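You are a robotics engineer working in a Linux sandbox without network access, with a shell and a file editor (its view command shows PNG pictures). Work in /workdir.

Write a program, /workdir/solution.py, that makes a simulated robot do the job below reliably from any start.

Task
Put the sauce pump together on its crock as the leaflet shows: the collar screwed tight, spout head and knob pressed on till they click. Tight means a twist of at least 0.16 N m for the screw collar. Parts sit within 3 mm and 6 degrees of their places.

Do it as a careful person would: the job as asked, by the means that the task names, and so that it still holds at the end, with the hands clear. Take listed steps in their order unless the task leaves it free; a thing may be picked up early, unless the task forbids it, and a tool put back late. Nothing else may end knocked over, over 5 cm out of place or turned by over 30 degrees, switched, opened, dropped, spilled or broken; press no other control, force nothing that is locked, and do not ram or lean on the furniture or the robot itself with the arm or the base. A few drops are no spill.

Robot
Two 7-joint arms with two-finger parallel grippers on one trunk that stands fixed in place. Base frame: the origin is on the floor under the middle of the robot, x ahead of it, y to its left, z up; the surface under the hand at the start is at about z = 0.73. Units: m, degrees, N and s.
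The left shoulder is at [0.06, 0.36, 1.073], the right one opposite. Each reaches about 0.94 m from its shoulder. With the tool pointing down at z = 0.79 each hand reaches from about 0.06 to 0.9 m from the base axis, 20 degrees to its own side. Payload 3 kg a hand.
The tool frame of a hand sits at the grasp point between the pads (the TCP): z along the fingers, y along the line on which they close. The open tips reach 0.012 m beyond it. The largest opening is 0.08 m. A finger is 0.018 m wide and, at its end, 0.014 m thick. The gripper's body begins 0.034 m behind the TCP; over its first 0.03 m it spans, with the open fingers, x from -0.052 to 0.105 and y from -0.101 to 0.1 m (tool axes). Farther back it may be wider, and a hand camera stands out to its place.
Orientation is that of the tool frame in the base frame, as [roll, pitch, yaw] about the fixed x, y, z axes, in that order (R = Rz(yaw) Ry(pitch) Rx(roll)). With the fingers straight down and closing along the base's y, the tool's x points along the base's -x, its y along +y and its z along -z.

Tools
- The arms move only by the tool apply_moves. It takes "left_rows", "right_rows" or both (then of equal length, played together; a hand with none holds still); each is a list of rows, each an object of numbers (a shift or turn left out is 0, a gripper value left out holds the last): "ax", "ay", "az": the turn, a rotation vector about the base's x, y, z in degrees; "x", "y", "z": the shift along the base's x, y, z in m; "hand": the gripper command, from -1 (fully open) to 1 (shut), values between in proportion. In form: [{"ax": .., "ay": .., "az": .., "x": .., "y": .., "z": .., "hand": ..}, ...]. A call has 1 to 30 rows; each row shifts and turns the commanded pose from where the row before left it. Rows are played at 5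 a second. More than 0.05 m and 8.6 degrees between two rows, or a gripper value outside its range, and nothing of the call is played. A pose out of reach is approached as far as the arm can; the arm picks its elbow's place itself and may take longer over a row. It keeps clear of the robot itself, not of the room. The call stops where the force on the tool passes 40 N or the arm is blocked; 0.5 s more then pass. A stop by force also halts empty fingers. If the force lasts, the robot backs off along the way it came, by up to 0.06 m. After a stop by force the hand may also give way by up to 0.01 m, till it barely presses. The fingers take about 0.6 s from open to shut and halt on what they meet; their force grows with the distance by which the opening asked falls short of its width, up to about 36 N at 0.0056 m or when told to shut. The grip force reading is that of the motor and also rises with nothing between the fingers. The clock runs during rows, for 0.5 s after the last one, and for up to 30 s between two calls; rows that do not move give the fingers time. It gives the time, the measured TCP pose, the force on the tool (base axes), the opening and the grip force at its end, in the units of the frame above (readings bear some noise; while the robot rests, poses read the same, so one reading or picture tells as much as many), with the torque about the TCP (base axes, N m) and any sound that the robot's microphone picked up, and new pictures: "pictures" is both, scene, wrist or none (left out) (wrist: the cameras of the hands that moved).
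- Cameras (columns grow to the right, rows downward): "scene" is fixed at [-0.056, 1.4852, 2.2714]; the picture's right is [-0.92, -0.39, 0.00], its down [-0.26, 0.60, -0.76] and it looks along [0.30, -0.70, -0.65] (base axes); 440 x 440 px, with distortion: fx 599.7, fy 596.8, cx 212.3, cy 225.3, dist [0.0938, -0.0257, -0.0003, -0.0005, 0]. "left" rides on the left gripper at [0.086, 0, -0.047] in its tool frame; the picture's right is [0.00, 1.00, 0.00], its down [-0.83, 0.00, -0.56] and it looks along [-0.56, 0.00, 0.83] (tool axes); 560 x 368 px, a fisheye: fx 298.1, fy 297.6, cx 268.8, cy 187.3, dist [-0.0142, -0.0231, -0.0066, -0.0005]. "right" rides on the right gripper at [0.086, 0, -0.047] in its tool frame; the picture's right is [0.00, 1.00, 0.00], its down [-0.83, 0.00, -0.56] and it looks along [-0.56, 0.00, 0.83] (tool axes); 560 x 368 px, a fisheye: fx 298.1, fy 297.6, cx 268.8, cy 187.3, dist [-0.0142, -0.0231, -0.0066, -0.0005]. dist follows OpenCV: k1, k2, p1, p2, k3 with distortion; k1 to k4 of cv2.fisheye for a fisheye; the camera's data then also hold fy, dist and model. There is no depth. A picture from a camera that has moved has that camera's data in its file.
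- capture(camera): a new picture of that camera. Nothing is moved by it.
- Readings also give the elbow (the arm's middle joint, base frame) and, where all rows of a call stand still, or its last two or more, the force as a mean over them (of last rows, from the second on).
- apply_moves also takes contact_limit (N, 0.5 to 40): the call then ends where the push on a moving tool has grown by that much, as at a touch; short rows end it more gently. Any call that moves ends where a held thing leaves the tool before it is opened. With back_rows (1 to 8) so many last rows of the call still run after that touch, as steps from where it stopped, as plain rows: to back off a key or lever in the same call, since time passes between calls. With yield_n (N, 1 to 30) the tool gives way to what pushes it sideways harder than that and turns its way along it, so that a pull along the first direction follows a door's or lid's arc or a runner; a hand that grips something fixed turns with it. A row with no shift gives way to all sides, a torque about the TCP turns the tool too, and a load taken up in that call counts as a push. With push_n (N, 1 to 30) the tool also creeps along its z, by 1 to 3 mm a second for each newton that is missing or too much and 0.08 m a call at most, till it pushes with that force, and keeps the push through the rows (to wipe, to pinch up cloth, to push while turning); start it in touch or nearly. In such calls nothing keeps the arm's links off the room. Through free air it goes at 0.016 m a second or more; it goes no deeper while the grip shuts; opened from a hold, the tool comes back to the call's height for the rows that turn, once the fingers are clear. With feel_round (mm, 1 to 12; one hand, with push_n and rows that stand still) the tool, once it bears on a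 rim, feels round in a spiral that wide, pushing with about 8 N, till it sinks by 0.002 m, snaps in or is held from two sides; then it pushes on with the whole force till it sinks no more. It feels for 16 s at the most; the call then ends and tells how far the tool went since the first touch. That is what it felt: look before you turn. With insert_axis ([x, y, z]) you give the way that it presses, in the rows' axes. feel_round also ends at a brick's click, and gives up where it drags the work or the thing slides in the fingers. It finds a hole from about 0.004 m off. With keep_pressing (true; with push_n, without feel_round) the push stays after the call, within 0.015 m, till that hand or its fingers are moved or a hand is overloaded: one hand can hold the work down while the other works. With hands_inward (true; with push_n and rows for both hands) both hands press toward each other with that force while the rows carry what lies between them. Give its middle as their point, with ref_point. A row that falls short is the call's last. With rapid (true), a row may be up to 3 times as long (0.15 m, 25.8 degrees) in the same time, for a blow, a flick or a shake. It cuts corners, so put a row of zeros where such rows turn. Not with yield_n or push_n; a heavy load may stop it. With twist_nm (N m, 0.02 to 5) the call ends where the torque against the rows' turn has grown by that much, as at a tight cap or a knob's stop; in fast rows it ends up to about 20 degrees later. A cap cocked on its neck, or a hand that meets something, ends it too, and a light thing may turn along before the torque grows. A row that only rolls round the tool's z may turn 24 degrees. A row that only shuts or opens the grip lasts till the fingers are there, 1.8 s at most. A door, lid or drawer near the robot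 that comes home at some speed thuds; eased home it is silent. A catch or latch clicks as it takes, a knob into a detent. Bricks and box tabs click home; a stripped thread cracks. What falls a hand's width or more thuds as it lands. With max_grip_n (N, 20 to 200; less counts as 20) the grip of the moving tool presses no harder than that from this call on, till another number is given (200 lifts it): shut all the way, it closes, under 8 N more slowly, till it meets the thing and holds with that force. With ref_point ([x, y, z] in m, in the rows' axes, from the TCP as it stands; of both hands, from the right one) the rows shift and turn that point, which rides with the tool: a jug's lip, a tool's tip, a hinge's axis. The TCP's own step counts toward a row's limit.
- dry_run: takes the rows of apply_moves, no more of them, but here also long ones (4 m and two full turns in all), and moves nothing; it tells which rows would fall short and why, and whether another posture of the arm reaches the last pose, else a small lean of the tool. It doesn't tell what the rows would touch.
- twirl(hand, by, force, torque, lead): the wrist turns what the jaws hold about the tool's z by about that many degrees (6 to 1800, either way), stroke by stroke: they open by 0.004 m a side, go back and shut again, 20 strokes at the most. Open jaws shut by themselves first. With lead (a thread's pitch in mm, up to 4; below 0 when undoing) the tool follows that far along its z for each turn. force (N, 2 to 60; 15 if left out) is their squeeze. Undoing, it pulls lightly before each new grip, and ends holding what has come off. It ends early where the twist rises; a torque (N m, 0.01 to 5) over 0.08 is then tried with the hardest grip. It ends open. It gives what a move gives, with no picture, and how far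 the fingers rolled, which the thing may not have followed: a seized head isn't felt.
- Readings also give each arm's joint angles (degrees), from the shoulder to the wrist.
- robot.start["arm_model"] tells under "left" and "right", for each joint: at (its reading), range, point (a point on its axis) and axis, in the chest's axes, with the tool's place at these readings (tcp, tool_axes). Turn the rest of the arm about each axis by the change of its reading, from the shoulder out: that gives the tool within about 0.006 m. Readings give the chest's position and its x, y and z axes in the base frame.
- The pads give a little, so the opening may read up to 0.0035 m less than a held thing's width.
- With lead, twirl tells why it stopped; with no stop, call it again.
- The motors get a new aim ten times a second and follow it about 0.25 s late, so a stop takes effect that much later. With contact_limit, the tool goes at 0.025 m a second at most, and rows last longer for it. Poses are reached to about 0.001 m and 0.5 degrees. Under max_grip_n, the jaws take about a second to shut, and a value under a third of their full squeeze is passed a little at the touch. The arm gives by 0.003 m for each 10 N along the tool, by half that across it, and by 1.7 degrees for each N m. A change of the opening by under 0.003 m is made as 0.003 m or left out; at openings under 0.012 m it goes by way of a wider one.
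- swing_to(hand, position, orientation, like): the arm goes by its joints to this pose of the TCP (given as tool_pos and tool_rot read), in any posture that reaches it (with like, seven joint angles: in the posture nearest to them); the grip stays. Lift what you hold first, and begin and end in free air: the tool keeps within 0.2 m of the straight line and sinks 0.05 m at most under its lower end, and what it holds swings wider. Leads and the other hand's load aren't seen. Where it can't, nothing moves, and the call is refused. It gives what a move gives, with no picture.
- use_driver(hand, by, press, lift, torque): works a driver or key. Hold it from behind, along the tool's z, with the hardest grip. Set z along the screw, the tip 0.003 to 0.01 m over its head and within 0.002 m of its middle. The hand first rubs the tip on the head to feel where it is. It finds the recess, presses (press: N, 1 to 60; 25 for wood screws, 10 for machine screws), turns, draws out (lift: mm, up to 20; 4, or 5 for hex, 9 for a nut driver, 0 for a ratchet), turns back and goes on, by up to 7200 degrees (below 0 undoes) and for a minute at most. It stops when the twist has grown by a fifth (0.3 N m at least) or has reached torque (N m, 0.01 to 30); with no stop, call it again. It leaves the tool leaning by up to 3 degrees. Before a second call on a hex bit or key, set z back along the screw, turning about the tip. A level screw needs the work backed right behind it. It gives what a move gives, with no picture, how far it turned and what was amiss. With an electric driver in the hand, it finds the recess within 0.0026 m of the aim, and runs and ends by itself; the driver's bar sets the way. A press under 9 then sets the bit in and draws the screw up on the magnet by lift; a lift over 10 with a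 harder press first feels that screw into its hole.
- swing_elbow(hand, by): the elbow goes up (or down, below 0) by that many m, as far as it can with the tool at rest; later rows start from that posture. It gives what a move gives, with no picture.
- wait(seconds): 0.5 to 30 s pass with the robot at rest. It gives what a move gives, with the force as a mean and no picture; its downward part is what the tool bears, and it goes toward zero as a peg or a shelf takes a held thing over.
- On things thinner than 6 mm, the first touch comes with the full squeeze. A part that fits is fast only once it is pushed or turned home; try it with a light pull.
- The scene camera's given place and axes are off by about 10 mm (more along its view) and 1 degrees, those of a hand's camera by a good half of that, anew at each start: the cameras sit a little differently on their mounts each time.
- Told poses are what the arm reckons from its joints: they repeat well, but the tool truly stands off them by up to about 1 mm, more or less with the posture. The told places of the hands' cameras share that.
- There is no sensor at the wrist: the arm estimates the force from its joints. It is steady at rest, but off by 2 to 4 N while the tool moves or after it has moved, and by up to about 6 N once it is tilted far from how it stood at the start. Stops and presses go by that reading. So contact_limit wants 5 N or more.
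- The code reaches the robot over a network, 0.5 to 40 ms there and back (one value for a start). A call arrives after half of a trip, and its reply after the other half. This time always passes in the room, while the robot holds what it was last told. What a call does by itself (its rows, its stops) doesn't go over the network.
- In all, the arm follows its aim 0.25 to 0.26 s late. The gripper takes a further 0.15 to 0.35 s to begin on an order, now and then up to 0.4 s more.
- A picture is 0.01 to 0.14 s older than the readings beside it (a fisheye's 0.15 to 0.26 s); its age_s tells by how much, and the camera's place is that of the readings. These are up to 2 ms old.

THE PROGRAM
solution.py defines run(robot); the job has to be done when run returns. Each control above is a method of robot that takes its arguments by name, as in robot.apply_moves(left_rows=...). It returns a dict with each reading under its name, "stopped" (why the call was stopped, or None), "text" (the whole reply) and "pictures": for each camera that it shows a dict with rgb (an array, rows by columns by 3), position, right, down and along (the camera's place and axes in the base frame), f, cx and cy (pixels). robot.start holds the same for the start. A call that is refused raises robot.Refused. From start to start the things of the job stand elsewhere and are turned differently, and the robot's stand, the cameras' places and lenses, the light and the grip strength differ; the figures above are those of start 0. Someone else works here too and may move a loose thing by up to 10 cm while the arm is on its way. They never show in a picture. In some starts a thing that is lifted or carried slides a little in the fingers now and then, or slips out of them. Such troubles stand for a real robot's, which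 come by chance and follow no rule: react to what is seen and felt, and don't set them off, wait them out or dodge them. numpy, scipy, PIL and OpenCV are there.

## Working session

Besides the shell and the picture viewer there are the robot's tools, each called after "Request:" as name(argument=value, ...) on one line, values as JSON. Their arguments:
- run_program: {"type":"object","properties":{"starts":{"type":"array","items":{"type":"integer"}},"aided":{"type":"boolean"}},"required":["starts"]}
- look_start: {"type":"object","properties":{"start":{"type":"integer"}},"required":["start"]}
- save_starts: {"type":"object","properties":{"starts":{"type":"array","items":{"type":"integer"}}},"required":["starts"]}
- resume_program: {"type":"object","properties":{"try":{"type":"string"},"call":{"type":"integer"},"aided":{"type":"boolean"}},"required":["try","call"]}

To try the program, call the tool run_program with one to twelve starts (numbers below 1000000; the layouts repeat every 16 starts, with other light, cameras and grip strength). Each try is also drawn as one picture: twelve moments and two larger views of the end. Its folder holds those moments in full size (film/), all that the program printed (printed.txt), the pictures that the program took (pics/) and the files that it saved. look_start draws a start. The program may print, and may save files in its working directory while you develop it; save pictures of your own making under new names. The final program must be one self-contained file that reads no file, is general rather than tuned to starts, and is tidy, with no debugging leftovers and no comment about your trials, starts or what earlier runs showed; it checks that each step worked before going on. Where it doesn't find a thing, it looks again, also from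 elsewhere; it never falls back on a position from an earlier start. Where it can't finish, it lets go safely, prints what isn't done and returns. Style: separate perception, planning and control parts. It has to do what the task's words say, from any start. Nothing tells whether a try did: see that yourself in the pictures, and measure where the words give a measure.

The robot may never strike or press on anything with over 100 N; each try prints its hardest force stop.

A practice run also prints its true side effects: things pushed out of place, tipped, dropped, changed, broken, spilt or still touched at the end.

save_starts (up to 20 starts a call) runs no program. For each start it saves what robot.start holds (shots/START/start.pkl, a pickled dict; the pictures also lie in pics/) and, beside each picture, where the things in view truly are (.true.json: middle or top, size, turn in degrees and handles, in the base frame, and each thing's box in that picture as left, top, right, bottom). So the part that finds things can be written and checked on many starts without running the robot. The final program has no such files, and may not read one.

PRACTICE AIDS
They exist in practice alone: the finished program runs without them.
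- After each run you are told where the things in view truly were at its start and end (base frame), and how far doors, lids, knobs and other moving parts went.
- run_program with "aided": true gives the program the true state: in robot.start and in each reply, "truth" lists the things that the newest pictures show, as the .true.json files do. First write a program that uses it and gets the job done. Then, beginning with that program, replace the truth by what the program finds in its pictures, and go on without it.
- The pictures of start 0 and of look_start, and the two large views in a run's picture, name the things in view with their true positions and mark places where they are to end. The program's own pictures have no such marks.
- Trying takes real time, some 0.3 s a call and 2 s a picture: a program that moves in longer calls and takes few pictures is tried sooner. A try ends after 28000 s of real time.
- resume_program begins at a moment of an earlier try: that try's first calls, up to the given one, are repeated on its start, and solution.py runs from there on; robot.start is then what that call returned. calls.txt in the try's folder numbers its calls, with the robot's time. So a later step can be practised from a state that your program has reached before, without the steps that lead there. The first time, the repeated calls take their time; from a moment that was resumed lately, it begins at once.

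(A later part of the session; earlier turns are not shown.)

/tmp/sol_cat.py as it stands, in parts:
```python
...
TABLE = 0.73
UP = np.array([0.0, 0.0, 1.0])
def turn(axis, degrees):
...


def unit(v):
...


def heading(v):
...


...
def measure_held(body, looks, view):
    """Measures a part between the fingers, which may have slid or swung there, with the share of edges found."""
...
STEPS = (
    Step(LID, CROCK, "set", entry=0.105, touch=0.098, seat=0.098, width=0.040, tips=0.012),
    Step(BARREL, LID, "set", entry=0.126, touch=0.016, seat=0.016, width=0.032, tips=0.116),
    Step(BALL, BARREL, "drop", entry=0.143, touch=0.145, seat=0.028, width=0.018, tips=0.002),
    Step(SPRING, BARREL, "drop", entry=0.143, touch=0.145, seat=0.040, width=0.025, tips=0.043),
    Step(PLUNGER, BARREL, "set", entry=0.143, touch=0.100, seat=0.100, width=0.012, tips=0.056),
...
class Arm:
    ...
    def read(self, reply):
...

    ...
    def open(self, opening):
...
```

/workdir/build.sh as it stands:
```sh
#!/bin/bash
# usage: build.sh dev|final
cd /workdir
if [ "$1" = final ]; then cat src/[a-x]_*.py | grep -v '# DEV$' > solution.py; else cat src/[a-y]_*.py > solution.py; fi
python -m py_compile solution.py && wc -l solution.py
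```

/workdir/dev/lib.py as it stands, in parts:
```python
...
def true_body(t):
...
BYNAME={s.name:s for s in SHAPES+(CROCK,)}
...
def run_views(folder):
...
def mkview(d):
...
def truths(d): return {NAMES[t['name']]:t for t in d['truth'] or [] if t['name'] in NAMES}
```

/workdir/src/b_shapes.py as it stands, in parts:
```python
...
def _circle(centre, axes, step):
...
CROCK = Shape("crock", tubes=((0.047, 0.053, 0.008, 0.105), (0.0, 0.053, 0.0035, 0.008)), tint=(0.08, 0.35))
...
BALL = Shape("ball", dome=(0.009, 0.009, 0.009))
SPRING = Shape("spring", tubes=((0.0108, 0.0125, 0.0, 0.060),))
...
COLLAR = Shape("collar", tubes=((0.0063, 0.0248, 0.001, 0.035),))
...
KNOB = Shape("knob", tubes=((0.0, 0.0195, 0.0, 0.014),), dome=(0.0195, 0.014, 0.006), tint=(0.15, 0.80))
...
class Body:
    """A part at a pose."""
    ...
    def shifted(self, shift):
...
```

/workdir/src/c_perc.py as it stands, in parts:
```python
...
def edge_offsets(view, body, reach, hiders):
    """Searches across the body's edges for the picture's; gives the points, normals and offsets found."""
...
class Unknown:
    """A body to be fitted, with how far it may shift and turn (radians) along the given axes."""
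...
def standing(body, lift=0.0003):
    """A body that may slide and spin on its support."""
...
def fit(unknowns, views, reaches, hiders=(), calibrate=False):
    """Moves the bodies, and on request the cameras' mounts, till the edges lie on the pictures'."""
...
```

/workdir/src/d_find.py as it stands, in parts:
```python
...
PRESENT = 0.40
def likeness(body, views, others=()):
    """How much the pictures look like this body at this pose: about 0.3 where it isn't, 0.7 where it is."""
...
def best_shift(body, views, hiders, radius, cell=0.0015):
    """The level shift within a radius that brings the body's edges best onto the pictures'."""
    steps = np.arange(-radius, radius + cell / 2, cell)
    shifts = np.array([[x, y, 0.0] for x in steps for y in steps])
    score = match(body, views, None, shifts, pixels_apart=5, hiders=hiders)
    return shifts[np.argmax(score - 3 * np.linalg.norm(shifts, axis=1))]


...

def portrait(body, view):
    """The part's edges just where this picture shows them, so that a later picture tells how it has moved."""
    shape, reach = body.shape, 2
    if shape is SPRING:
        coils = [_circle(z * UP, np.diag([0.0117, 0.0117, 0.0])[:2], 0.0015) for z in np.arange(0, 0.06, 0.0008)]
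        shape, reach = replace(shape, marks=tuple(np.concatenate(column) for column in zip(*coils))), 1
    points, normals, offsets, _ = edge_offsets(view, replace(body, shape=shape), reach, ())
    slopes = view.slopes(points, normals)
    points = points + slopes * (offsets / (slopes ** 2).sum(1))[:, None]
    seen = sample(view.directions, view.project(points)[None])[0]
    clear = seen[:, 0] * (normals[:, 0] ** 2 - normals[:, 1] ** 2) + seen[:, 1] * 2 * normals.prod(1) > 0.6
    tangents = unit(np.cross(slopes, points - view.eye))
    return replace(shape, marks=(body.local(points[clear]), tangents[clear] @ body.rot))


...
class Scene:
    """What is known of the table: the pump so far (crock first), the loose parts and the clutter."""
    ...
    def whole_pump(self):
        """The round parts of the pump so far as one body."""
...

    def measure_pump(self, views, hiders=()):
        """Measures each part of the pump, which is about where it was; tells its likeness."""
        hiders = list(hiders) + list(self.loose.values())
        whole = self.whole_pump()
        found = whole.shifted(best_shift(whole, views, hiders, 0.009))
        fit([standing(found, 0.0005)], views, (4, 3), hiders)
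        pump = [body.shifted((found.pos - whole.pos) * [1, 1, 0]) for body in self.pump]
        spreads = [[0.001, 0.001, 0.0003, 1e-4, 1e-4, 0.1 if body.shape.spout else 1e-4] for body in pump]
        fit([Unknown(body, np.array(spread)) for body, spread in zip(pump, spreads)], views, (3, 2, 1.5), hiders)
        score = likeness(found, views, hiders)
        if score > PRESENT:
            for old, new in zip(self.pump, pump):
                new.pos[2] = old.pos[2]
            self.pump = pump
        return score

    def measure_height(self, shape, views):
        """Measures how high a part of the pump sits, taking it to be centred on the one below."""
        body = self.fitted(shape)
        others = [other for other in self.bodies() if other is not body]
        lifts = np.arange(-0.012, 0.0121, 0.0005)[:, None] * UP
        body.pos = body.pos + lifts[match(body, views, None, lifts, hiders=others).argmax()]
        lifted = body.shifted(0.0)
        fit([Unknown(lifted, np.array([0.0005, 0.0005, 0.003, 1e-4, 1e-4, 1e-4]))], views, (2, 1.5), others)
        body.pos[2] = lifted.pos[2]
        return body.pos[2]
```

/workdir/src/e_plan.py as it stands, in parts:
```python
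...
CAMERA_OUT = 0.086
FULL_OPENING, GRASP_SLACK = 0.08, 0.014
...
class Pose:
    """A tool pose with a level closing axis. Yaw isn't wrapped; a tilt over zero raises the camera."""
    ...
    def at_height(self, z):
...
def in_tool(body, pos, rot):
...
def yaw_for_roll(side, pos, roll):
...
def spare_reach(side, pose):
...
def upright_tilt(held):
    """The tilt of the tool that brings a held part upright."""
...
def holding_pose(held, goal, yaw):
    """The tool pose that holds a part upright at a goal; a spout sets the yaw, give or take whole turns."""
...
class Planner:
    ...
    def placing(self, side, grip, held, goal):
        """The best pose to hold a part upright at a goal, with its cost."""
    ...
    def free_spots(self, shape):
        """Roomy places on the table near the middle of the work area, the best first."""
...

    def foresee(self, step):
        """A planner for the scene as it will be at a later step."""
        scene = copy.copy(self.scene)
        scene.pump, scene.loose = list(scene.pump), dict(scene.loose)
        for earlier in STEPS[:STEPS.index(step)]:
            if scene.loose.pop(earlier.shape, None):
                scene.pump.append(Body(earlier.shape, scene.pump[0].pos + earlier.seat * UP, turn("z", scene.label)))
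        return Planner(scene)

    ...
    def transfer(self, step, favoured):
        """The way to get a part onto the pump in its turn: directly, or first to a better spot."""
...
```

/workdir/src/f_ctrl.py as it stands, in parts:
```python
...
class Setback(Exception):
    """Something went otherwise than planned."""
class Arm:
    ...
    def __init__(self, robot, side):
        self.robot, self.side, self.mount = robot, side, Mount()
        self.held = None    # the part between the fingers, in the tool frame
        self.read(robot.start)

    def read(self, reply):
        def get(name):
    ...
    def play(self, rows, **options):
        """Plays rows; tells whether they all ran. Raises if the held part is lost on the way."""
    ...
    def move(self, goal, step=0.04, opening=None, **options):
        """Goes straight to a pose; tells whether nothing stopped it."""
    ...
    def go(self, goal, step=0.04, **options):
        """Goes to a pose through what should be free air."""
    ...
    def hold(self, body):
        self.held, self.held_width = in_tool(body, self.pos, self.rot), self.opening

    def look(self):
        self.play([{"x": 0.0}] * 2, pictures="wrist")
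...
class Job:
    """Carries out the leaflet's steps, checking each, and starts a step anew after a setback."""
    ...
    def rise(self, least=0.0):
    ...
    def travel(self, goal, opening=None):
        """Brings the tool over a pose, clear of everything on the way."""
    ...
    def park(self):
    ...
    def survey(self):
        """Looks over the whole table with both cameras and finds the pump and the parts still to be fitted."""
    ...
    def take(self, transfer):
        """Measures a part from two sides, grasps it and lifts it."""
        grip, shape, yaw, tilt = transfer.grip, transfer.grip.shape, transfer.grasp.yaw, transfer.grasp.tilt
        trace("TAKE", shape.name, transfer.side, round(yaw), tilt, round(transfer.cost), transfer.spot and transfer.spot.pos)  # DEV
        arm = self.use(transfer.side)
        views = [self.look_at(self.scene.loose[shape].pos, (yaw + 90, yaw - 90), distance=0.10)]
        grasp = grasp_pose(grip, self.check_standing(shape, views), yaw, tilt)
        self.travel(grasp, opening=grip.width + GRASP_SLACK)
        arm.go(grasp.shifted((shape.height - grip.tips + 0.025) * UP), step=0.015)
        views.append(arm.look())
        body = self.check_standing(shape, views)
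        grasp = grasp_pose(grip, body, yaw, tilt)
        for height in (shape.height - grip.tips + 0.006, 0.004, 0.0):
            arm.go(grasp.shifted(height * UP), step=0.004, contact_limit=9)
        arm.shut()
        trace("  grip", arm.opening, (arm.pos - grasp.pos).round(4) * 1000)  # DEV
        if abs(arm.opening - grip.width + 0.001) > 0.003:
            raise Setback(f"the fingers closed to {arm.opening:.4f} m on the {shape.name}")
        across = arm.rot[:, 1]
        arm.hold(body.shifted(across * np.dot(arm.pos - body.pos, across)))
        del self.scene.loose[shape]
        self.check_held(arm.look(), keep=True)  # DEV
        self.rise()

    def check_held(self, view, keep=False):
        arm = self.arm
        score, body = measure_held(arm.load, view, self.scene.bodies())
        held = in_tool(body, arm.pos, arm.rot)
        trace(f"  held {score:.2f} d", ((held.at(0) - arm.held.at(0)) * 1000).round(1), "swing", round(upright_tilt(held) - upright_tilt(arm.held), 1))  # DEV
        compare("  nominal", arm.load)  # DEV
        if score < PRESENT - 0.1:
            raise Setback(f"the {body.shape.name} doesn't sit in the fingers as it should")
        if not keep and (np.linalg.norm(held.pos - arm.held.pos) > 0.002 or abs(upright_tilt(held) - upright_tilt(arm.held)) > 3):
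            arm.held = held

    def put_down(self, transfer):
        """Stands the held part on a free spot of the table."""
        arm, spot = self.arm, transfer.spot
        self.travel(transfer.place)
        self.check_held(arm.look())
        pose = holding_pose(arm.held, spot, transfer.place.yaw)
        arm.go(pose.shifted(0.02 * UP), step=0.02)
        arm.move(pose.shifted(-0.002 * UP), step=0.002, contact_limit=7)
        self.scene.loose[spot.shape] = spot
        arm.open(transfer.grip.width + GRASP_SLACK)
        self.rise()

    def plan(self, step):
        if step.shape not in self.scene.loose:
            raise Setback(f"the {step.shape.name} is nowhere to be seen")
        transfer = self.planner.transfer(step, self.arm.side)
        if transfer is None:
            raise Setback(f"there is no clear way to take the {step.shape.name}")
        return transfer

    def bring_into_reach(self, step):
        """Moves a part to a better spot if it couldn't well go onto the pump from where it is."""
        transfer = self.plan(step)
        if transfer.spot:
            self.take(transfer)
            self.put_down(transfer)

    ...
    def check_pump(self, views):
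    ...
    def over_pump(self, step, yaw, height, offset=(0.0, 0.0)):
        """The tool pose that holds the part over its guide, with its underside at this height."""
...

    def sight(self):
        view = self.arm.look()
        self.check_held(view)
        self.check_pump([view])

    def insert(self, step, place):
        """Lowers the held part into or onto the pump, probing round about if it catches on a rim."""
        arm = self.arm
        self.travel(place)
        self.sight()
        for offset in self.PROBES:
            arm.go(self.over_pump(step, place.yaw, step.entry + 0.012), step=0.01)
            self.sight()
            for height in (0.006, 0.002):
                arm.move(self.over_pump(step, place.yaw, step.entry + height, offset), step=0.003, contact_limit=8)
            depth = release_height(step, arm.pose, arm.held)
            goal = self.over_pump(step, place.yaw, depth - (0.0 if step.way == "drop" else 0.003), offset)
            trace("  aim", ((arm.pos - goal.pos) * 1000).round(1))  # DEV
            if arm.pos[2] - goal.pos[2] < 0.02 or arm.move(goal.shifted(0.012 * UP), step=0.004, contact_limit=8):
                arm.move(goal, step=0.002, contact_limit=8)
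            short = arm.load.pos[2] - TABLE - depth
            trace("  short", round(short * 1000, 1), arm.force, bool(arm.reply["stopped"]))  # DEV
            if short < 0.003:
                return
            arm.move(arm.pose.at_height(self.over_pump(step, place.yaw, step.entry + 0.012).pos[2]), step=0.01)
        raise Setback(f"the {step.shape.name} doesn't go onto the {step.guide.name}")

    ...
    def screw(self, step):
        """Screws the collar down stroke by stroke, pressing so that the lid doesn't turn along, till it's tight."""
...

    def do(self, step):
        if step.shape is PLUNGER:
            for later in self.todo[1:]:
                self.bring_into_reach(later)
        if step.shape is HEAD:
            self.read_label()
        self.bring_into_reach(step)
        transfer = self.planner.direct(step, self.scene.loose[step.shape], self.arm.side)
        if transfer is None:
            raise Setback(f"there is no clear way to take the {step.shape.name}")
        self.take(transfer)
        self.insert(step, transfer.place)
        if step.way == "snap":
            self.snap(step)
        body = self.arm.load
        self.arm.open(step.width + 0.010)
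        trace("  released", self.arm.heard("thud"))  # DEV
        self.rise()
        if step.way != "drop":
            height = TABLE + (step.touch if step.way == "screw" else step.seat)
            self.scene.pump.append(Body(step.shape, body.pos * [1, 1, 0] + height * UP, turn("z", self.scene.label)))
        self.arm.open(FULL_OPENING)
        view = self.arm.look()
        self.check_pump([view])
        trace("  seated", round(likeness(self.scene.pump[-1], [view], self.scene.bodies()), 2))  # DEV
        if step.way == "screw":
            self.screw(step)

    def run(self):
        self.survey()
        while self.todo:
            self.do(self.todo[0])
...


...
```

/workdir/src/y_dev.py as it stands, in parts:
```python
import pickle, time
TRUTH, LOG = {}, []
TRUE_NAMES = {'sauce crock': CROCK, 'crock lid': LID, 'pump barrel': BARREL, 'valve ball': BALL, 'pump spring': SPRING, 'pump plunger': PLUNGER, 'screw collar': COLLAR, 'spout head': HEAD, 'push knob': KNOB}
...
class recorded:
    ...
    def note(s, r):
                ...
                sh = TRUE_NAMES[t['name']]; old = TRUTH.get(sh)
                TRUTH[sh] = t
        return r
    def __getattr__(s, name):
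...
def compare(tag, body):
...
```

View /workdir/view/a.png

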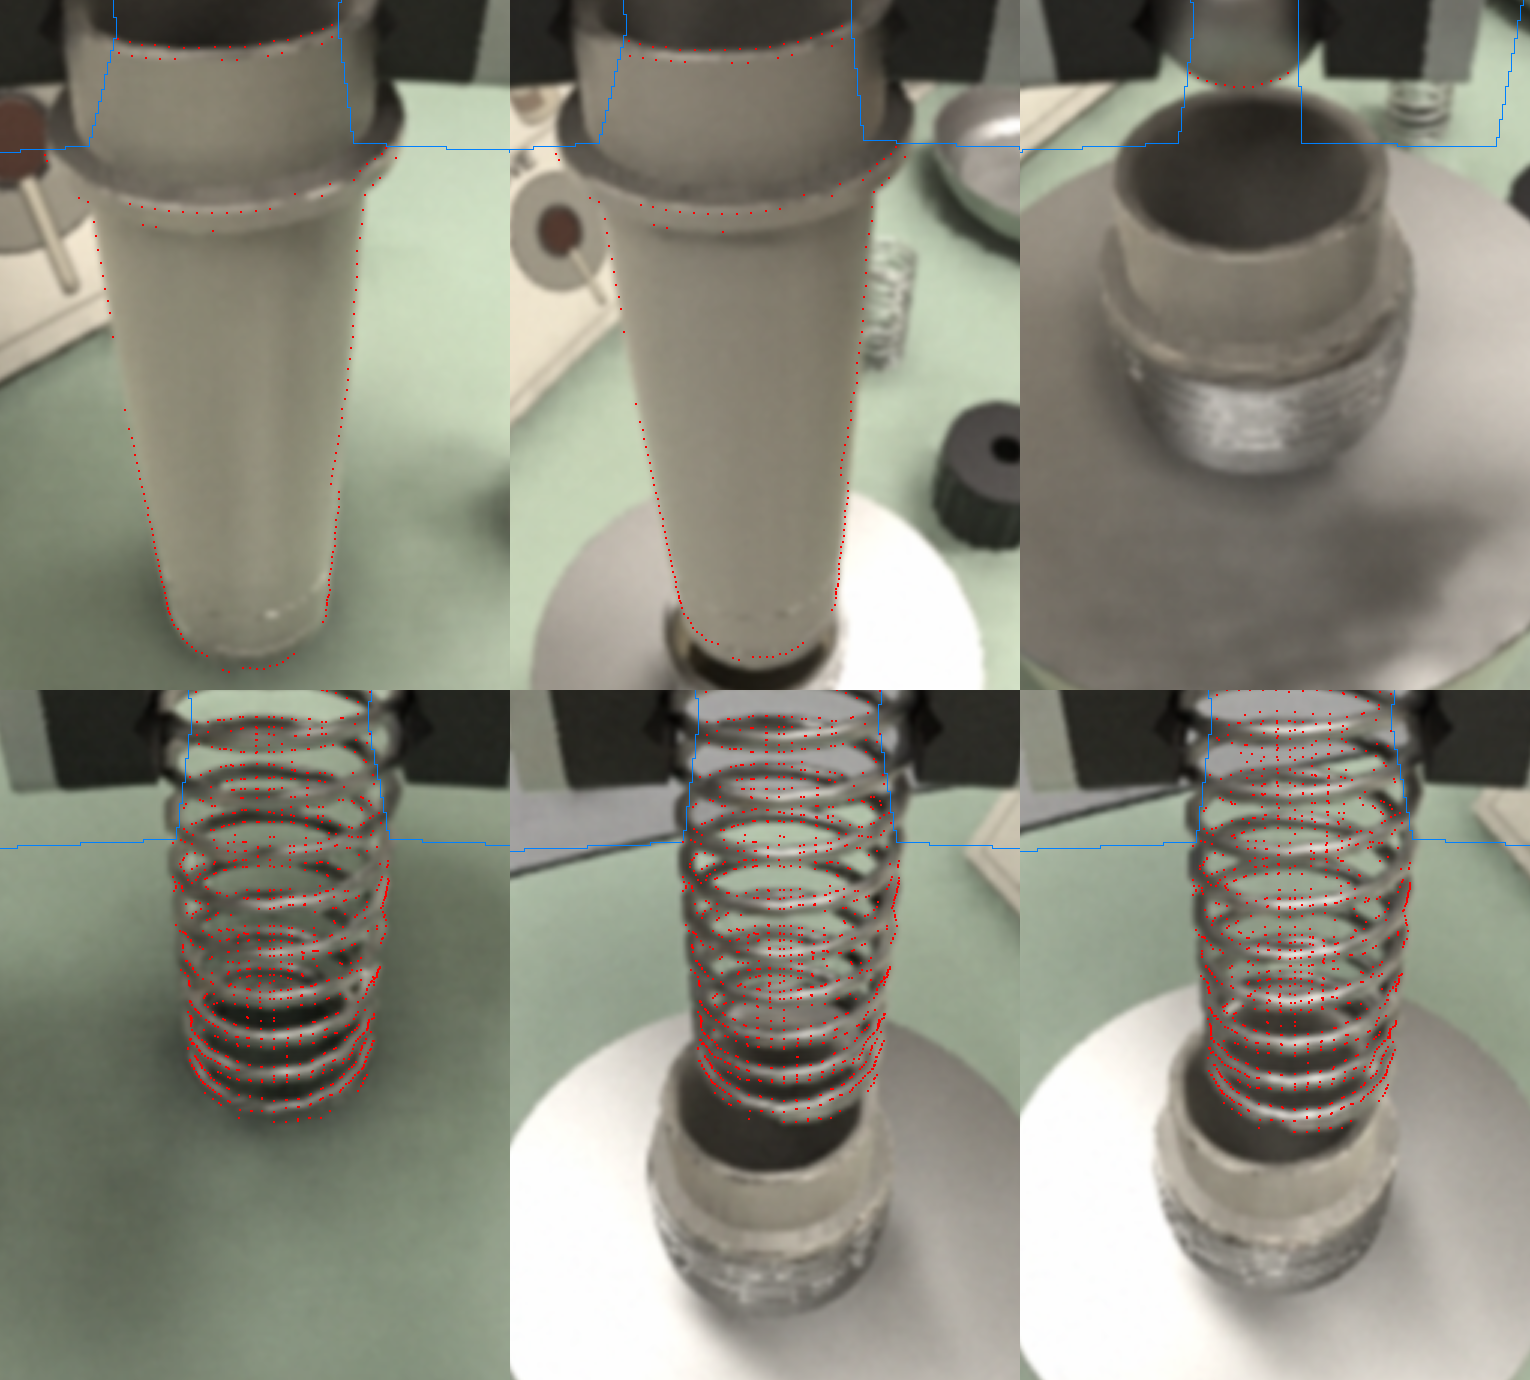

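```bash
cd /workdir; cat > dev/ed.py <<'EOF'
def sub(f,a,b):
    f='/workdir/src/'+f; s=open(f).read(); assert s.count(a)==1,(f,a,s.count(a)); open(f,'w').write(s.replace(a,b))
def between(f,a,b,new):
    f='/workdir/src/'+f; s=open(f).read(); assert s.count(a)==1,(a,s.count(a)); i=s.index(a); j=s.index(b,i) if b else len(s); open(f,'w').write(s[:i]+new+s[j:])
EOF
cd dev; python - <<'EOF'
from ed import *
between('d_find.py','def portrait','    slopes = view','''def portrait(body, view):
    """The shape to look for in the fingers: for the spring, its coils just where this picture shows them."""
    if body.shape is not SPRING:
        return body.shape
    coils = [_circle(z * UP, np.diag([0.0117, 0.0117, 0.0])[:2], 0.0015) for z in np.arange(0, SPRING.height, 0.0008)]
    shape = replace(SPRING, marks=tuple(np.concatenate(column) for column in zip(*coils)))
    points, normals, offsets, _ = edge_offsets(view, replace(body, shape=shape), 1, ())
''')
between('d_find.py','    def measure_pump','    def measure_height','''    def measure_pump(self, views, hiders=()):
        """Measures the pump, which is about where it was, each part from the one below; tells its likeness."""
        hiders = list(hiders) + list(self.loose.values())
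        whole = self.whole_pump()
        whole = whole.shifted(best_shift(whole, views, hiders, 0.009))
        fit([standing(whole, 0.0005)], views, (4, 3), hiders)
        score = likeness(whole, views, hiders)
        if score > PRESENT:
            self.pump = [body.shifted((whole.pos - body.pos) * [1, 1, 0]) for body in self.pump]
            for i, body in enumerate(self.pump):
                shift = self.off_centre(body, views, hiders + self.pump[:i] + self.pump[i + 1:])
                self.pump[i:] = [upper.shifted(shift) for upper in self.pump[i:]]
                self.pump[i].rot = body.rot
        return score

    @staticmethod
    def off_centre(body, views, hiders):
        """How far a part of the pump sits off the middle, within its play; also measures a spout's heading."""
        found = body.shifted(best_shift(body, views, hiders, body.shape.play, body.shape.play / 3))
        spread = [0.0005, 0.0005, 0.0002, 1e-4, 1e-4, 0.1 if body.shape.spout else 1e-4]
        fit([Unknown(found, np.array(spread))], views, (3, 2, 1.5) if body.shape.spout else (1.5, 1.5), hiders)
        shift, body.rot = (found.pos - body.pos) * [1, 1, 0], found.rot
        return unit(shift) * min(np.linalg.norm(shift), body.shape.play)

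''')
sub('d_find.py',"score - 3 * np.linalg.norm(shifts, axis=1)","score - 0.03 * np.linalg.norm(shifts, axis=1) / radius")
sub('d_find.py',"                self.pump[i].rot = body.rot\n","")
EOF
cat > t17.py <<'EOF'
from lib import *
D=run_views(sys.argv[1]); S=Scene()
SEAT={CROCK:0,**{s.shape:s.seat for s in STEPS}}
for d in D[12:]:
    T=truths(d)
    if CROCK not in T: continue
    c=true_body(T[CROCK])
    if np.hypot(*(c.pos-d['pos'])[:2])>0.02: continue
    v=mkview(d); hs=BYNAME[d['held'][0]] if d['held'] else None
    parts=[s for s in SEAT if s in T and s is not hs and s not in (BALL,SPRING) and np.hypot(*(true_body(T[s]).pos-c.pos)[:2])<0.005]
    S.pump=[true_body(T[s]).shifted(np.array([0.002,-0.001,0])) for s in parts]
    for b in S.pump:
        if b.shape is not COLLAR: b.pos[2]=TABLE+SEAT[b.shape]
    hid=[Body(hs,d['pos']+d['rot']@d['held'][1],d['rot']@d['held'][2])] if hs else []
    t=time.time(); s=S.measure_pump([v],hid)
    print(d['call'],d['arm'][0],hs and hs.name,f'{s:.2f}',' '.join(f"{b.shape.name[:4]} {(b.pos[:2]*1e3).round(1)} e{((b.pos-true_body(T[b.shape]).pos)[:2]*1e3).round(1)}" for b in S.pump[-2:]),f'{time.time()-t:.1f}s')
EOF
python t17.py 016_start28
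```

```text
41 l lid 0.77 croc [662.6 137.5] e[ 0.6 -0.5] 0.0s
43 l lid 0.73 croc [662.9 137.3] e[ 0.9 -0.7] 0.0s
51 l None 0.74 croc [662.7 137.5] e[ 0.7 -0.5] lid [663.3 137. ] e[ 0.3 -0. ] 0.0s
65 l barrel 0.75 croc [663.2 137.4] e[ 1.2 -0.6] lid [663.7 136.9] e[ 0.7 -0.1] 0.0s
67 l barrel 0.76 croc [663.2 137.5] e[ 1.2 -0.5] lid [663.8 136.9] e[ 0.8 -0.1] 0.0s
76 l None 0.65 lid [663.4 137.2] e[0.4 0.2] barr [663.8 137.5] e[-0.2  0.5] 0.1s
92 l ball 0.69 lid [664.2 137. ] e[ 1.2 -0. ] barr [664.  137.4] e[-0.   0.4] 0.1s
94 l ball 0.66 lid [663.4 137. ] e[0.4 0. ] barr [663.8 137.7] e[-0.2  0.7] 0.1s
102 l None 0.68 lid [663.9 137.3] e[0.9 0.3] barr [663.8 137.8] e[ 0.8 -0.2] 0.1s
119 r spring 0.79 lid [663.6 138.8] e[0.6 1.8] barr [663.6 138.2] e[0.6 0.2] 0.1s
121 r spring 0.73 lid [663.8 139. ] e[0.8 2. ] barr [664.3 139. ] e[1.3 1. ] 0.1s
127 r spring 0.72 lid [663.6 138.8] e[0.6 1.8] barr [663.9 137.9] e[-0.1  0.9] 0.1s
133 r spring 0.69 lid [663.6 139.1] e[0.6 2.1] barr [664.  138.2] e[0.  1.2] 0.1s
139 r spring 0.71 lid [663.5 138.8] e[0.5 1.8] barr [664.1 138.1] e[0.1 1.1] 0.1s
145 r spring 0.72 lid [663.6 139.1] e[0.6 2.1] barr [663.7 138.3] e[-0.3  1.3] 0.1s
151 r spring 0.72 lid [663.6 138.9] e[0.6 1.9] barr [663.8 138.1] e[-0.2  1.1] 0.1s
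157 r spring 0.73 lid [663.7 139. ] e[0.7 2. ] barr [664.  138.1] e[0.  1.1] 0.1s
163 r spring 0.75 lid [663.4 139.1] e[0.4 2.1] barr [663.9 138.3] e[-0.1  1.3] 0.1s
168 r spring 0.71 lid [663.6 139. ] e[0.6 2. ] barr [663.8 138. ] e[-0.2  1. ] 0.1s
```

```bash
cd /workdir/dev; python - <<'EOF'
from ed import *
f='f_ctrl.py'
sub(f,'''        self.held = None    # the part between the fingers, in the tool frame
''','''        self.held = None    # the part between the fingers, in the tool frame
        self.held_width, self.held_looks = 0.0, None
''')
sub(f,'''        self.held, self.held_width = in_tool(body, self.pos, self.rot), self.opening
''','''        self.held, self.held_width = in_tool(body, self.pos, self.rot), self.opening
        self.held_looks = portrait(body, self.look())
''')
sub(f,'''        self.check_held(arm.look(), keep=True)  # DEV
''','')
between(f,'    def check_held','    def put_down','''    def check_held(self, view, doubt=0.0015):
        """Measures the held part and takes that over if its underside or its lean has changed beyond doubt."""
        arm = self.arm
        score, body = measure_held(arm.load, arm.held_looks, view)
        held = in_tool(body, arm.pos, arm.rot)
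        slid, swung = held.pos - arm.held.pos, upright_tilt(held) - upright_tilt(arm.held)
        compare(f"  held {score:.2f} d {(slid * 1000).round(1)} swing {swung:.1f} nominal", arm.load)  # DEV
        if score < PRESENT - 0.15:
            raise Setback(f"the {body.shape.name} doesn't sit in the fingers as it should")
        if abs(slid[0]) > doubt or abs(slid[2]) > 1.5 * doubt or abs(swung) > 1500 * doubt:
            arm.held = held
            compare("  ADOPTED", arm.load)  # DEV

''')
between(f,'    def put_down','    def plan(','''    def put_down(self, grip, spot, place):
        """Stands the held part on a free spot of the table."""
        arm = self.arm
        self.travel(place)
        self.check_held(arm.look())
        pose = holding_pose(arm.held, spot, place.yaw)
        arm.go(pose.shifted(0.025 * UP), step=0.02)
        arm.move(pose.shifted(-0.003 * UP), step=0.002, contact_limit=7)
        self.scene.loose[spot.shape] = spot
        arm.open(grip.width + GRASP_SLACK)
        self.rise()

''')
sub(f,"self.put_down(transfer)","self.put_down(transfer.grip, transfer.spot, transfer.place)")
sub(f,'''    def sight(self):
        view = self.arm.look()
        self.check_held(view)
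        self.check_pump([view])
''','''    def sight(self, doubt=0.0015):
        view = self.arm.look()
        self.check_held(view, doubt)
        self.check_pump([view])
''')
sub(f,'''        for offset in self.PROBES:
            arm.go(self.over_pump(step, place.yaw, step.entry + 0.012), step=0.01)
            self.sight()
''','''        for attempt, offset in enumerate(self.PROBES):
            arm.go(self.over_pump(step, place.yaw, step.entry + 0.012), step=0.01)
            self.sight(0.0 if attempt else 0.0015)
''')
sub(f,'''        if step.way == "screw":
            self.screw(step)
''','''        orbit(self, step)  # DEV
''')
sub(f,"    def do(self, step):","    def fit_part(self, step):")
between(f,'    def run(self):',None,'''    def recover(self):
        """Frees the hand, standing what it holds on the table, and takes stock anew."""
        arm = self.arm
        if arm.held:
            self.rise()
            grip = next(step for step in STEPS if step.shape is arm.held.shape)
            self.put_down(grip, *self.planner.setting_aside(arm.side, grip, arm.held))
        else:
            arm.open(arm.opening + 0.010)
            self.rise()
        self.survey()

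    def run(self):
        self.survey()
        setbacks = 0
        while self.todo:
            step = self.todo[0]
            try:
                if self.scene.pump[-1].shape is not step.shape:
                    self.fit_part(step)
                if step.way == "screw":
                    self.screw(step)
                self.todo.pop(0)
            except Setback as setback:
                print("Setback:", setback)
                setbacks += 1
                if setbacks > 5:
                    raise
                self.arm.play([{"x": 0.0}] * 5, pictures="both")  # DEV
                show_truth()  # DEV
                self.recover()
        self.park()


def run(robot):
    robot = recorded(robot)  # DEV
    job = Job(robot)
    try:
        job.run()
    except Setback as setback:
        print("Not done:", setback)
''')
sub('e_plan.py','''    def foresee(self, step):''','''    def setting_aside(self, side, grip, held):
        """A free spot for the held part and the pose that stands it there."""
        options = [(*self.placing(side, grip, held, spot), spot) for spot in self.free_spots(held.shape)]
        _, place, spot = min(options, key=lambda option: option[0], default=(np.inf, None, None))
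        return spot, place

    def foresee(self, step):''')
open('../src/y_dev.py','a').write('''
FIRST = {}
def show_truth():
    for sh, t in TRUTH.items():
        f = FIRST.get(sh)
        if f and (f['centre'] != t['centre'] or t['tilt']): print('   TRUTH', sh.name, f['centre'], '->', t['centre'], 'tilt', t['tilt'], 'yaw', t['yaw'])
ORBIT = True
def orbit(job, step):
    if not ORBIT or step.shape is KNOB: return
    c = job.scene.pump[-1].pos
    for roll in (-170, -80, 10, 100):
        try:
            pose = Pose(c, yaw_for_roll(job.arm.side, c, roll))
            if step.way == 'drop':
                if roll != -80: continue
                pose = pose.shifted(CAMERA_OUT * turn('z', pose.yaw)[:, 0])
                if spare_reach(job.arm.side, pose.at_height(.9)) < .01: continue
            job.travel(pose); job.arm.look()
        except Setback as s: print('orbit', s)
''')
sub('y_dev.py',"TRUTH[sh] = t\n","""TRUTH[sh] = t; FIRST.setdefault(sh, t)
            p = LAST.get(t['name'])
            if p and np.hypot(*np.subtract(p['centre'], t['centre'])[:2]) > 0.004 and abs(t['foot_top_z'][0] - TABLE) < .003 and abs(p['foot_top_z'][0] - TABLE) < .003:
                print('   MOVED', t['name'], p['centre'], '->', t['centre'], 'yaw', p['yaw'], t['yaw'], 'call', s.n, flush=True)
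            LAST[t['name']] = t
""")
sub('y_dev.py',"TRUTH, LOG = {}, []","TRUTH, LOG, LAST = {}, [], {}")
EOF
cd ..; ./build.sh dev
```

```text
1536 solution.py
```

Request:
run_program(starts=[28,24], aided=true)

```text
start 28: the program ran to its end; ended at 687 s after 431 calls; force stops 0; side effects: pump head is still touched; picture: runs/017_start28/film.png
truly, at the start (base frame, m): sauce crock middle [0.662, 0.138, 0.782], turned -27.0 degrees; crock lid middle [0.655, 0.295, 0.744], turned 105.0 degrees; pump barrel middle [0.767, 0.016, 0.794], turned -104.0 degrees; valve ball middle [0.51, 0.055, 0.739], turned -91.0 degrees; pump spring middle [0.743, -0.051, 0.76], turned -133.0 degrees; pump plunger middle [0.627, -0.085, 0.774], turned -87.0 degrees; screw collar middle [0.659, -0.011, 0.747], turned -36.0 degrees; spout head middle [0.51, 0.131, 0.747], turned -59.0 degrees; push knob middle [0.491, 0.266, 0.74], turned -36.0 degrees; large tier middle [0.56, -0.247, 0.743], turned -90.0 degrees; crank grip middle [0.6, 0.475, 0.752], turned -90.0 degrees; small parts board middle [0.55, -0.037, 0.742], turned -90.0 degrees; tier spacer middle [0.54, -0.377, 0.738], turned -90.0 degrees; fountain basin middle [0.73, -0.232, 0.745], turned -90.0 degrees; crank nut middle [0.67, 0.475, 0.741], turned -90.0 degrees; churn crank middle [0.55, 0.585, 0.753], turned -90.0 degrees
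truly, at the end (base frame, m): sauce crock middle [0.668, 0.138, 0.782], turned -39.0 degrees; crock lid middle [0.669, 0.139, 0.842], turned 47.0 degrees; pump plunger middle [0.669, 0.139, 0.874], turned -155.0 degrees; screw collar middle [0.669, 0.139, 0.859], turned -78.0 degrees; spout head middle [0.648, -0.026, 0.807], turned -135.0 degrees; push knob middle [0.491, 0.266, 0.74], turned -36.0 degrees; small parts board middle [0.55, -0.037, 0.742], turned -90.0 degrees; fountain basin middle [0.73, -0.232, 0.745], turned -90.0 degrees; large tier middle [0.56, -0.247, 0.743], turned -90.0 degrees; leaflet middle [0.935, 0.144, 0.863], turned -85.0 degrees; tier spacer middle [0.54, -0.377, 0.738], turned -90.0 degrees; fountain base middle [0.69, -0.417, 0.772], turned -90.0 degrees; tier spacer middle [0.54, -0.457, 0.738], turned -90.0 degrees
 [-2.8  0.1  3.9] swing -3.5 nominal spout  err [ 5.   3.3 -0.6] spin 1.5 TILT 2 #401
     ADOPTED spout  err [ 8.3  5.4 -4.4] spin 0.7 TILT 2 #401
   pump 0.71 collar err [ 0.8  0.1 -0.5]  #401
  aim [ 0.1  0.  12.4]
  short -0.7 [-0.5  0.8  6.2] False
  snap False 0.01800000000000001 0.0114 [-6.8 -1.6 17.8]
Setback: the spout head didn't click
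   TRUTH crock [0.662, 0.138, 0.782] -> [0.668, 0.138, 0.782] tilt 0 yaw -39.0
   TRUTH lid [0.655, 0.295, 0.744] -> [0.669, 0.139, 0.842] tilt 0 yaw 47.0
   TRUTH barrel [0.767, 0.016, 0.794] -> [0.668, 0.139, 0.809] tilt 0 yaw -169.0
   TRUTH ball [0.51, 0.055, 0.739] -> [0.668, 0.139, 0.758] tilt 162 yaw 24.0
   TRUTH spring [0.743, -0.051, 0.76] -> [0.668, 0.139, 0.8] tilt 0 yaw 178.0
   TRUTH plunger [0.627, -0.085, 0.774] -> [0.669, 0.14, 0.874] tilt 2 yaw -153.0
   TRUTH collar [0.659, -0.011, 0.747] -> [0.669, 0.139, 0.859] tilt 0 yaw -78.0
   TRUTH spout head [0.51, 0.131, 0.747] -> [0.645, 0.111, 0.905] tilt 47 yaw -44.0
   MOVED tier spacer [0.54, -0.377, 0.738] -> [0.54, -0.457, 0.738] yaw -90.0 -90.0 call 428
   MOVED tier spacer [0.54, -0.457, 0.738] -> [0.54, -0.377, 0.738] yaw -90.0 -90.0 call 428
     held 0.48 d [-18.2   0.1  -1.9] swing 31.7 nominal spout  err [ 4.3  0.9 44.2] spin 5.0 TILT 47 #428
     ADOPTED spout  err [ 8.3 -7.2 47.8] spin 8.4 TILT 47 #428
   >> call 429 t=685.6 left hand out of reach, approached as far as the arm can: row 9 (row 9: the arm is stretched; short by 0.009 m and 2.0 degrees)
   MOVED tier spacer [0.54, -0.377, 0.738] -> [0.54, -0.457, 0.738] yaw -90.0 -90.0 call 429
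   MOVED leaflet [0.935, 0.144, 0.863] -> [0.939, -0.417, 0.863] yaw -85.0 -90.0 call 429
   >> call 430 t=686.4 left hand out of reach, approached as far as the arm can: row 1 (row 1: the arm is stretched; short by 0.012 m and 2.0 degrees)
   MOVED leaflet [0.939, -0.417, 0.863] -> [0.935, 0.144, 0.863] yaw -90.0 -85.0 call 430
   MOVED tier spacer [0.54, -0.457, 0.738] -> [0.54, -0.377, 0.738] yaw -90.0 -90.0 call 430
   MOVED tier spacer [0.54, -0.377, 0.738] -> [0.54, -0.457, 0.738] yaw -90.0 -90.0 call 430
   >> call 431 t=687.2 left hand out of reach, approached as far as the arm can: row 1 (row 1: the arm is stretched; short by 0.012 m and 2.0 degrees)
   MOVED tier spacer [0.54, -0.457, 0.738] -> [0.54, -0.377, 0.738] yaw -90.0 -90.0 call 431
   MOVED tier spacer [0.54, -0.377, 0.738] -> [0.54, -0.457, 0.738] yaw -90.0 -90.0 call 431
Not done: the left arm doesn't reach [ 0.674 -0.048  0.786]

start 24: the program ran to its end; ended at 952 s after 559 calls; force stops 0; side effects: none; picture: runs/017_start24/film.png
truly, at the start (base frame, m): sauce crock middle [0.656, -0.032, 0.782], turned -140.0 degrees; crock lid middle [0.728, 0.134, 0.744], turned 148.0 degrees; pump barrel middle [0.79, -0.137, 0.794], turned 163.0 degrees; valve ball middle [0.532, -0.081, 0.739], turned 30.0 degrees; pump spring middle [0.605, 0.169, 0.76], turned 44.0 degrees; pump plunger middle [0.512, -0.005, 0.774], turned 42.0 degrees; screw collar middle [0.579, 0.094, 0.747], turned -85.0 degrees; spout head middle [0.684, -0.222, 0.747], turned 143.0 degrees; push knob middle [0.494, 0.182, 0.74], turned -172.0 degrees; crank grip middle [0.6, 0.325, 0.752], turned -90.0 degrees; small parts board middle [0.55, -0.188, 0.742], turned -90.0 degrees; churn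 crank middle [0.55, 0.435, 0.753], turned -90.0 degrees; crank nut middle [0.67, 0.325, 0.741], turned -90.0 degrees; can lid middle [0.65, 0.43, 0.743], turned -90.0 degrees; churn bridge middle [0.65, 0.54, 0.737], turned 0.0 degrees; large tier middle [0.56, -0.397, 0.743], turned -90.0 degrees
truly, at the end (base frame, m): sauce crock middle [0.658, -0.028, 0.782], turned -148.0 degrees; crock lid middle [0.657, -0.028, 0.842], turned 135.0 degrees; pump plunger middle [0.657, -0.028, 0.874], turned -47.0 degrees; screw collar middle [0.657, -0.028, 0.859], turned -149.0 degrees; spout head middle [0.641, 0.0, 0.923], turned -149.0 degrees; push knob middle [0.658, -0.028, 0.942], turned -150.0 degrees; tier spacer middle [0.54, -0.528, 0.738], turned -90.0 degrees; churn crank middle [0.55, 0.435, 0.753], turned -90.0 degrees; large tier middle [0.56, -0.397, 0.743], turned -90.0 degrees; tier spacer middle [0.54, -0.608, 0.738], turned -90.0 degrees; crank grip middle [0.6, 0.325, 0.752], turned -90.0 degrees; can lid middle [0.65, 0.43, 0.743], turned -90.0 degrees; churn bridge middle [0.65, 0.54, 0.737], turned 0.0 degrees
e
     held 0.66 d [ 0.1 -0.   0.1] swing -0.1 nominal spout  err [-2.5  2.9 -2.1] spin -0.4 #463
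     ADOPTED spout  err [-2.5  2.9 -2.2] spin -0.4 #463
   pump 0.77 collar err [-0.4  0.7 -2.6]  #463
  aim [-0.2  0.2 12.1]
  short 4.3 [-1.3  0.9  0.3] True
     held 0.65 d [ 0.6 -0.1  0. ] swing -2.1 nominal spout  err [-2.8  3.3 -2. ] spin -0.4 #469
     ADOPTED spout  err [-2.7  3.4 -2. ] spin -0.9 #469
   pump 0.76 collar err [-0.3  0.8 -2.6]  #469
  aim [ 0.2 -0.2 11.3]
  short 4.0 [-0.8  1.4  0.5] True
     held 0.60 d [-0.1  0.1 -0.3] swing 0.0 nominal spout  err [-2.   3.2 -2.1] spin -0.3 TILT 2 #475
     ADOPTED spout  err [-2.1  3.2 -1.8] spin 0.1 TILT 2 #475
   pump 0.75 collar err [-0.7  1.  -2.6]  #475
  aim [-0.   0.3 12. ]
  short 4.4 [-0.4  1.1  0.2] True
     held 0.63 d [ 1.  -0.  -0.9] swing 0.0 nominal spout  err [-3.3  2.8 -1.7] spin -0.4 TILT 2 #481
     ADOPTED spout  err [-2.6  2.  -0.8] spin -0.5 TILT 2 #481
   pump 0.73 collar err [-0.8  1.1 -2.6]  #481
  aim [ 0.2 -0.6 12.1]
  short 5.4 [-0.9  1.3 -0.1] True
     held 0.60 d [0.  0.  0.2] swing 0.0 nominal spout  err [-1.7  2.3 -0.4] spin -0.5 TILT 2 #487
     ADOPTED spout  err [-1.7  2.3 -0.6] spin -0.3 TILT 2 #487
   pump 0.76 collar err [-0.4  0.6 -2.6]  #487
  aim [ 0.3 -0.4 12. ]
  short 5.4 [-0.9  1.1  0.4] True
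     held 0.65 d [-0.   0.  -0.2] swing -0.0 nominal spout  err [-1.4  2.3 -1.4] spin 0.3 TILT 2 #493
     ADOPTED spout  err [-1.5  2.3 -1.2] spin 0.3 TILT 2 #493
   pump 0.76 collar err [-0.7  1.  -2.6]  #493
  aim [-0.1  0.4 12.2]
  short -0.5 [-2.1  0.9  3.8] False
  snap True 0.009000000000000001 0.0057 [-1.5  0.9 10.1]
  released False
   pump 0.71 spout  err [-0.9  1.2 -0. ] spin 0.4 TILT 2 #511
  seated 0.58
TAKE knob right 82 0 1 None
   stand 0.81 knob err [ 0.5  0.4 -0. ]  #523
   stand 0.82 knob err [0.7 0.9 0. ]  #526
     both knob err [0.6 0.7 0.1]  #526
  grip 0.0384 [ 0.5  0.1 -0.3]
     held 0.72 d [ 1.2 -0.1  0.9] swing -1.8 nominal knob err [-0.6  0.2  2.3]  #535
   pump 0.78 spout  err [-0.6  1.4 -0. ] spin -1.1 TILT 2 #535
     held 0.73 d [ 1.3 -0.1  1. ] swing -1.8 nominal knob err [-0.1  0.4  2. ]  #537
   pump 0.77 spout  err [-0.6  1.3 -0. ] spin -1.1 TILT 2 #537
  aim [-0.5 -0.4 13.6]
  short 1.7 [0.4 1.5 0.9] True
  snap True 0.010000000000000002 0.0009 [-1.   0.6 15.6]
  released False
   pump 0.79 knob err [-0.5  0.6 -0. ]  #556
  seated 0.83
   MOVED tier spacer [0.54, -0.528, 0.738] -> [0.54, -0.608, 0.738] yaw -90.0 -90.0 call 559
```

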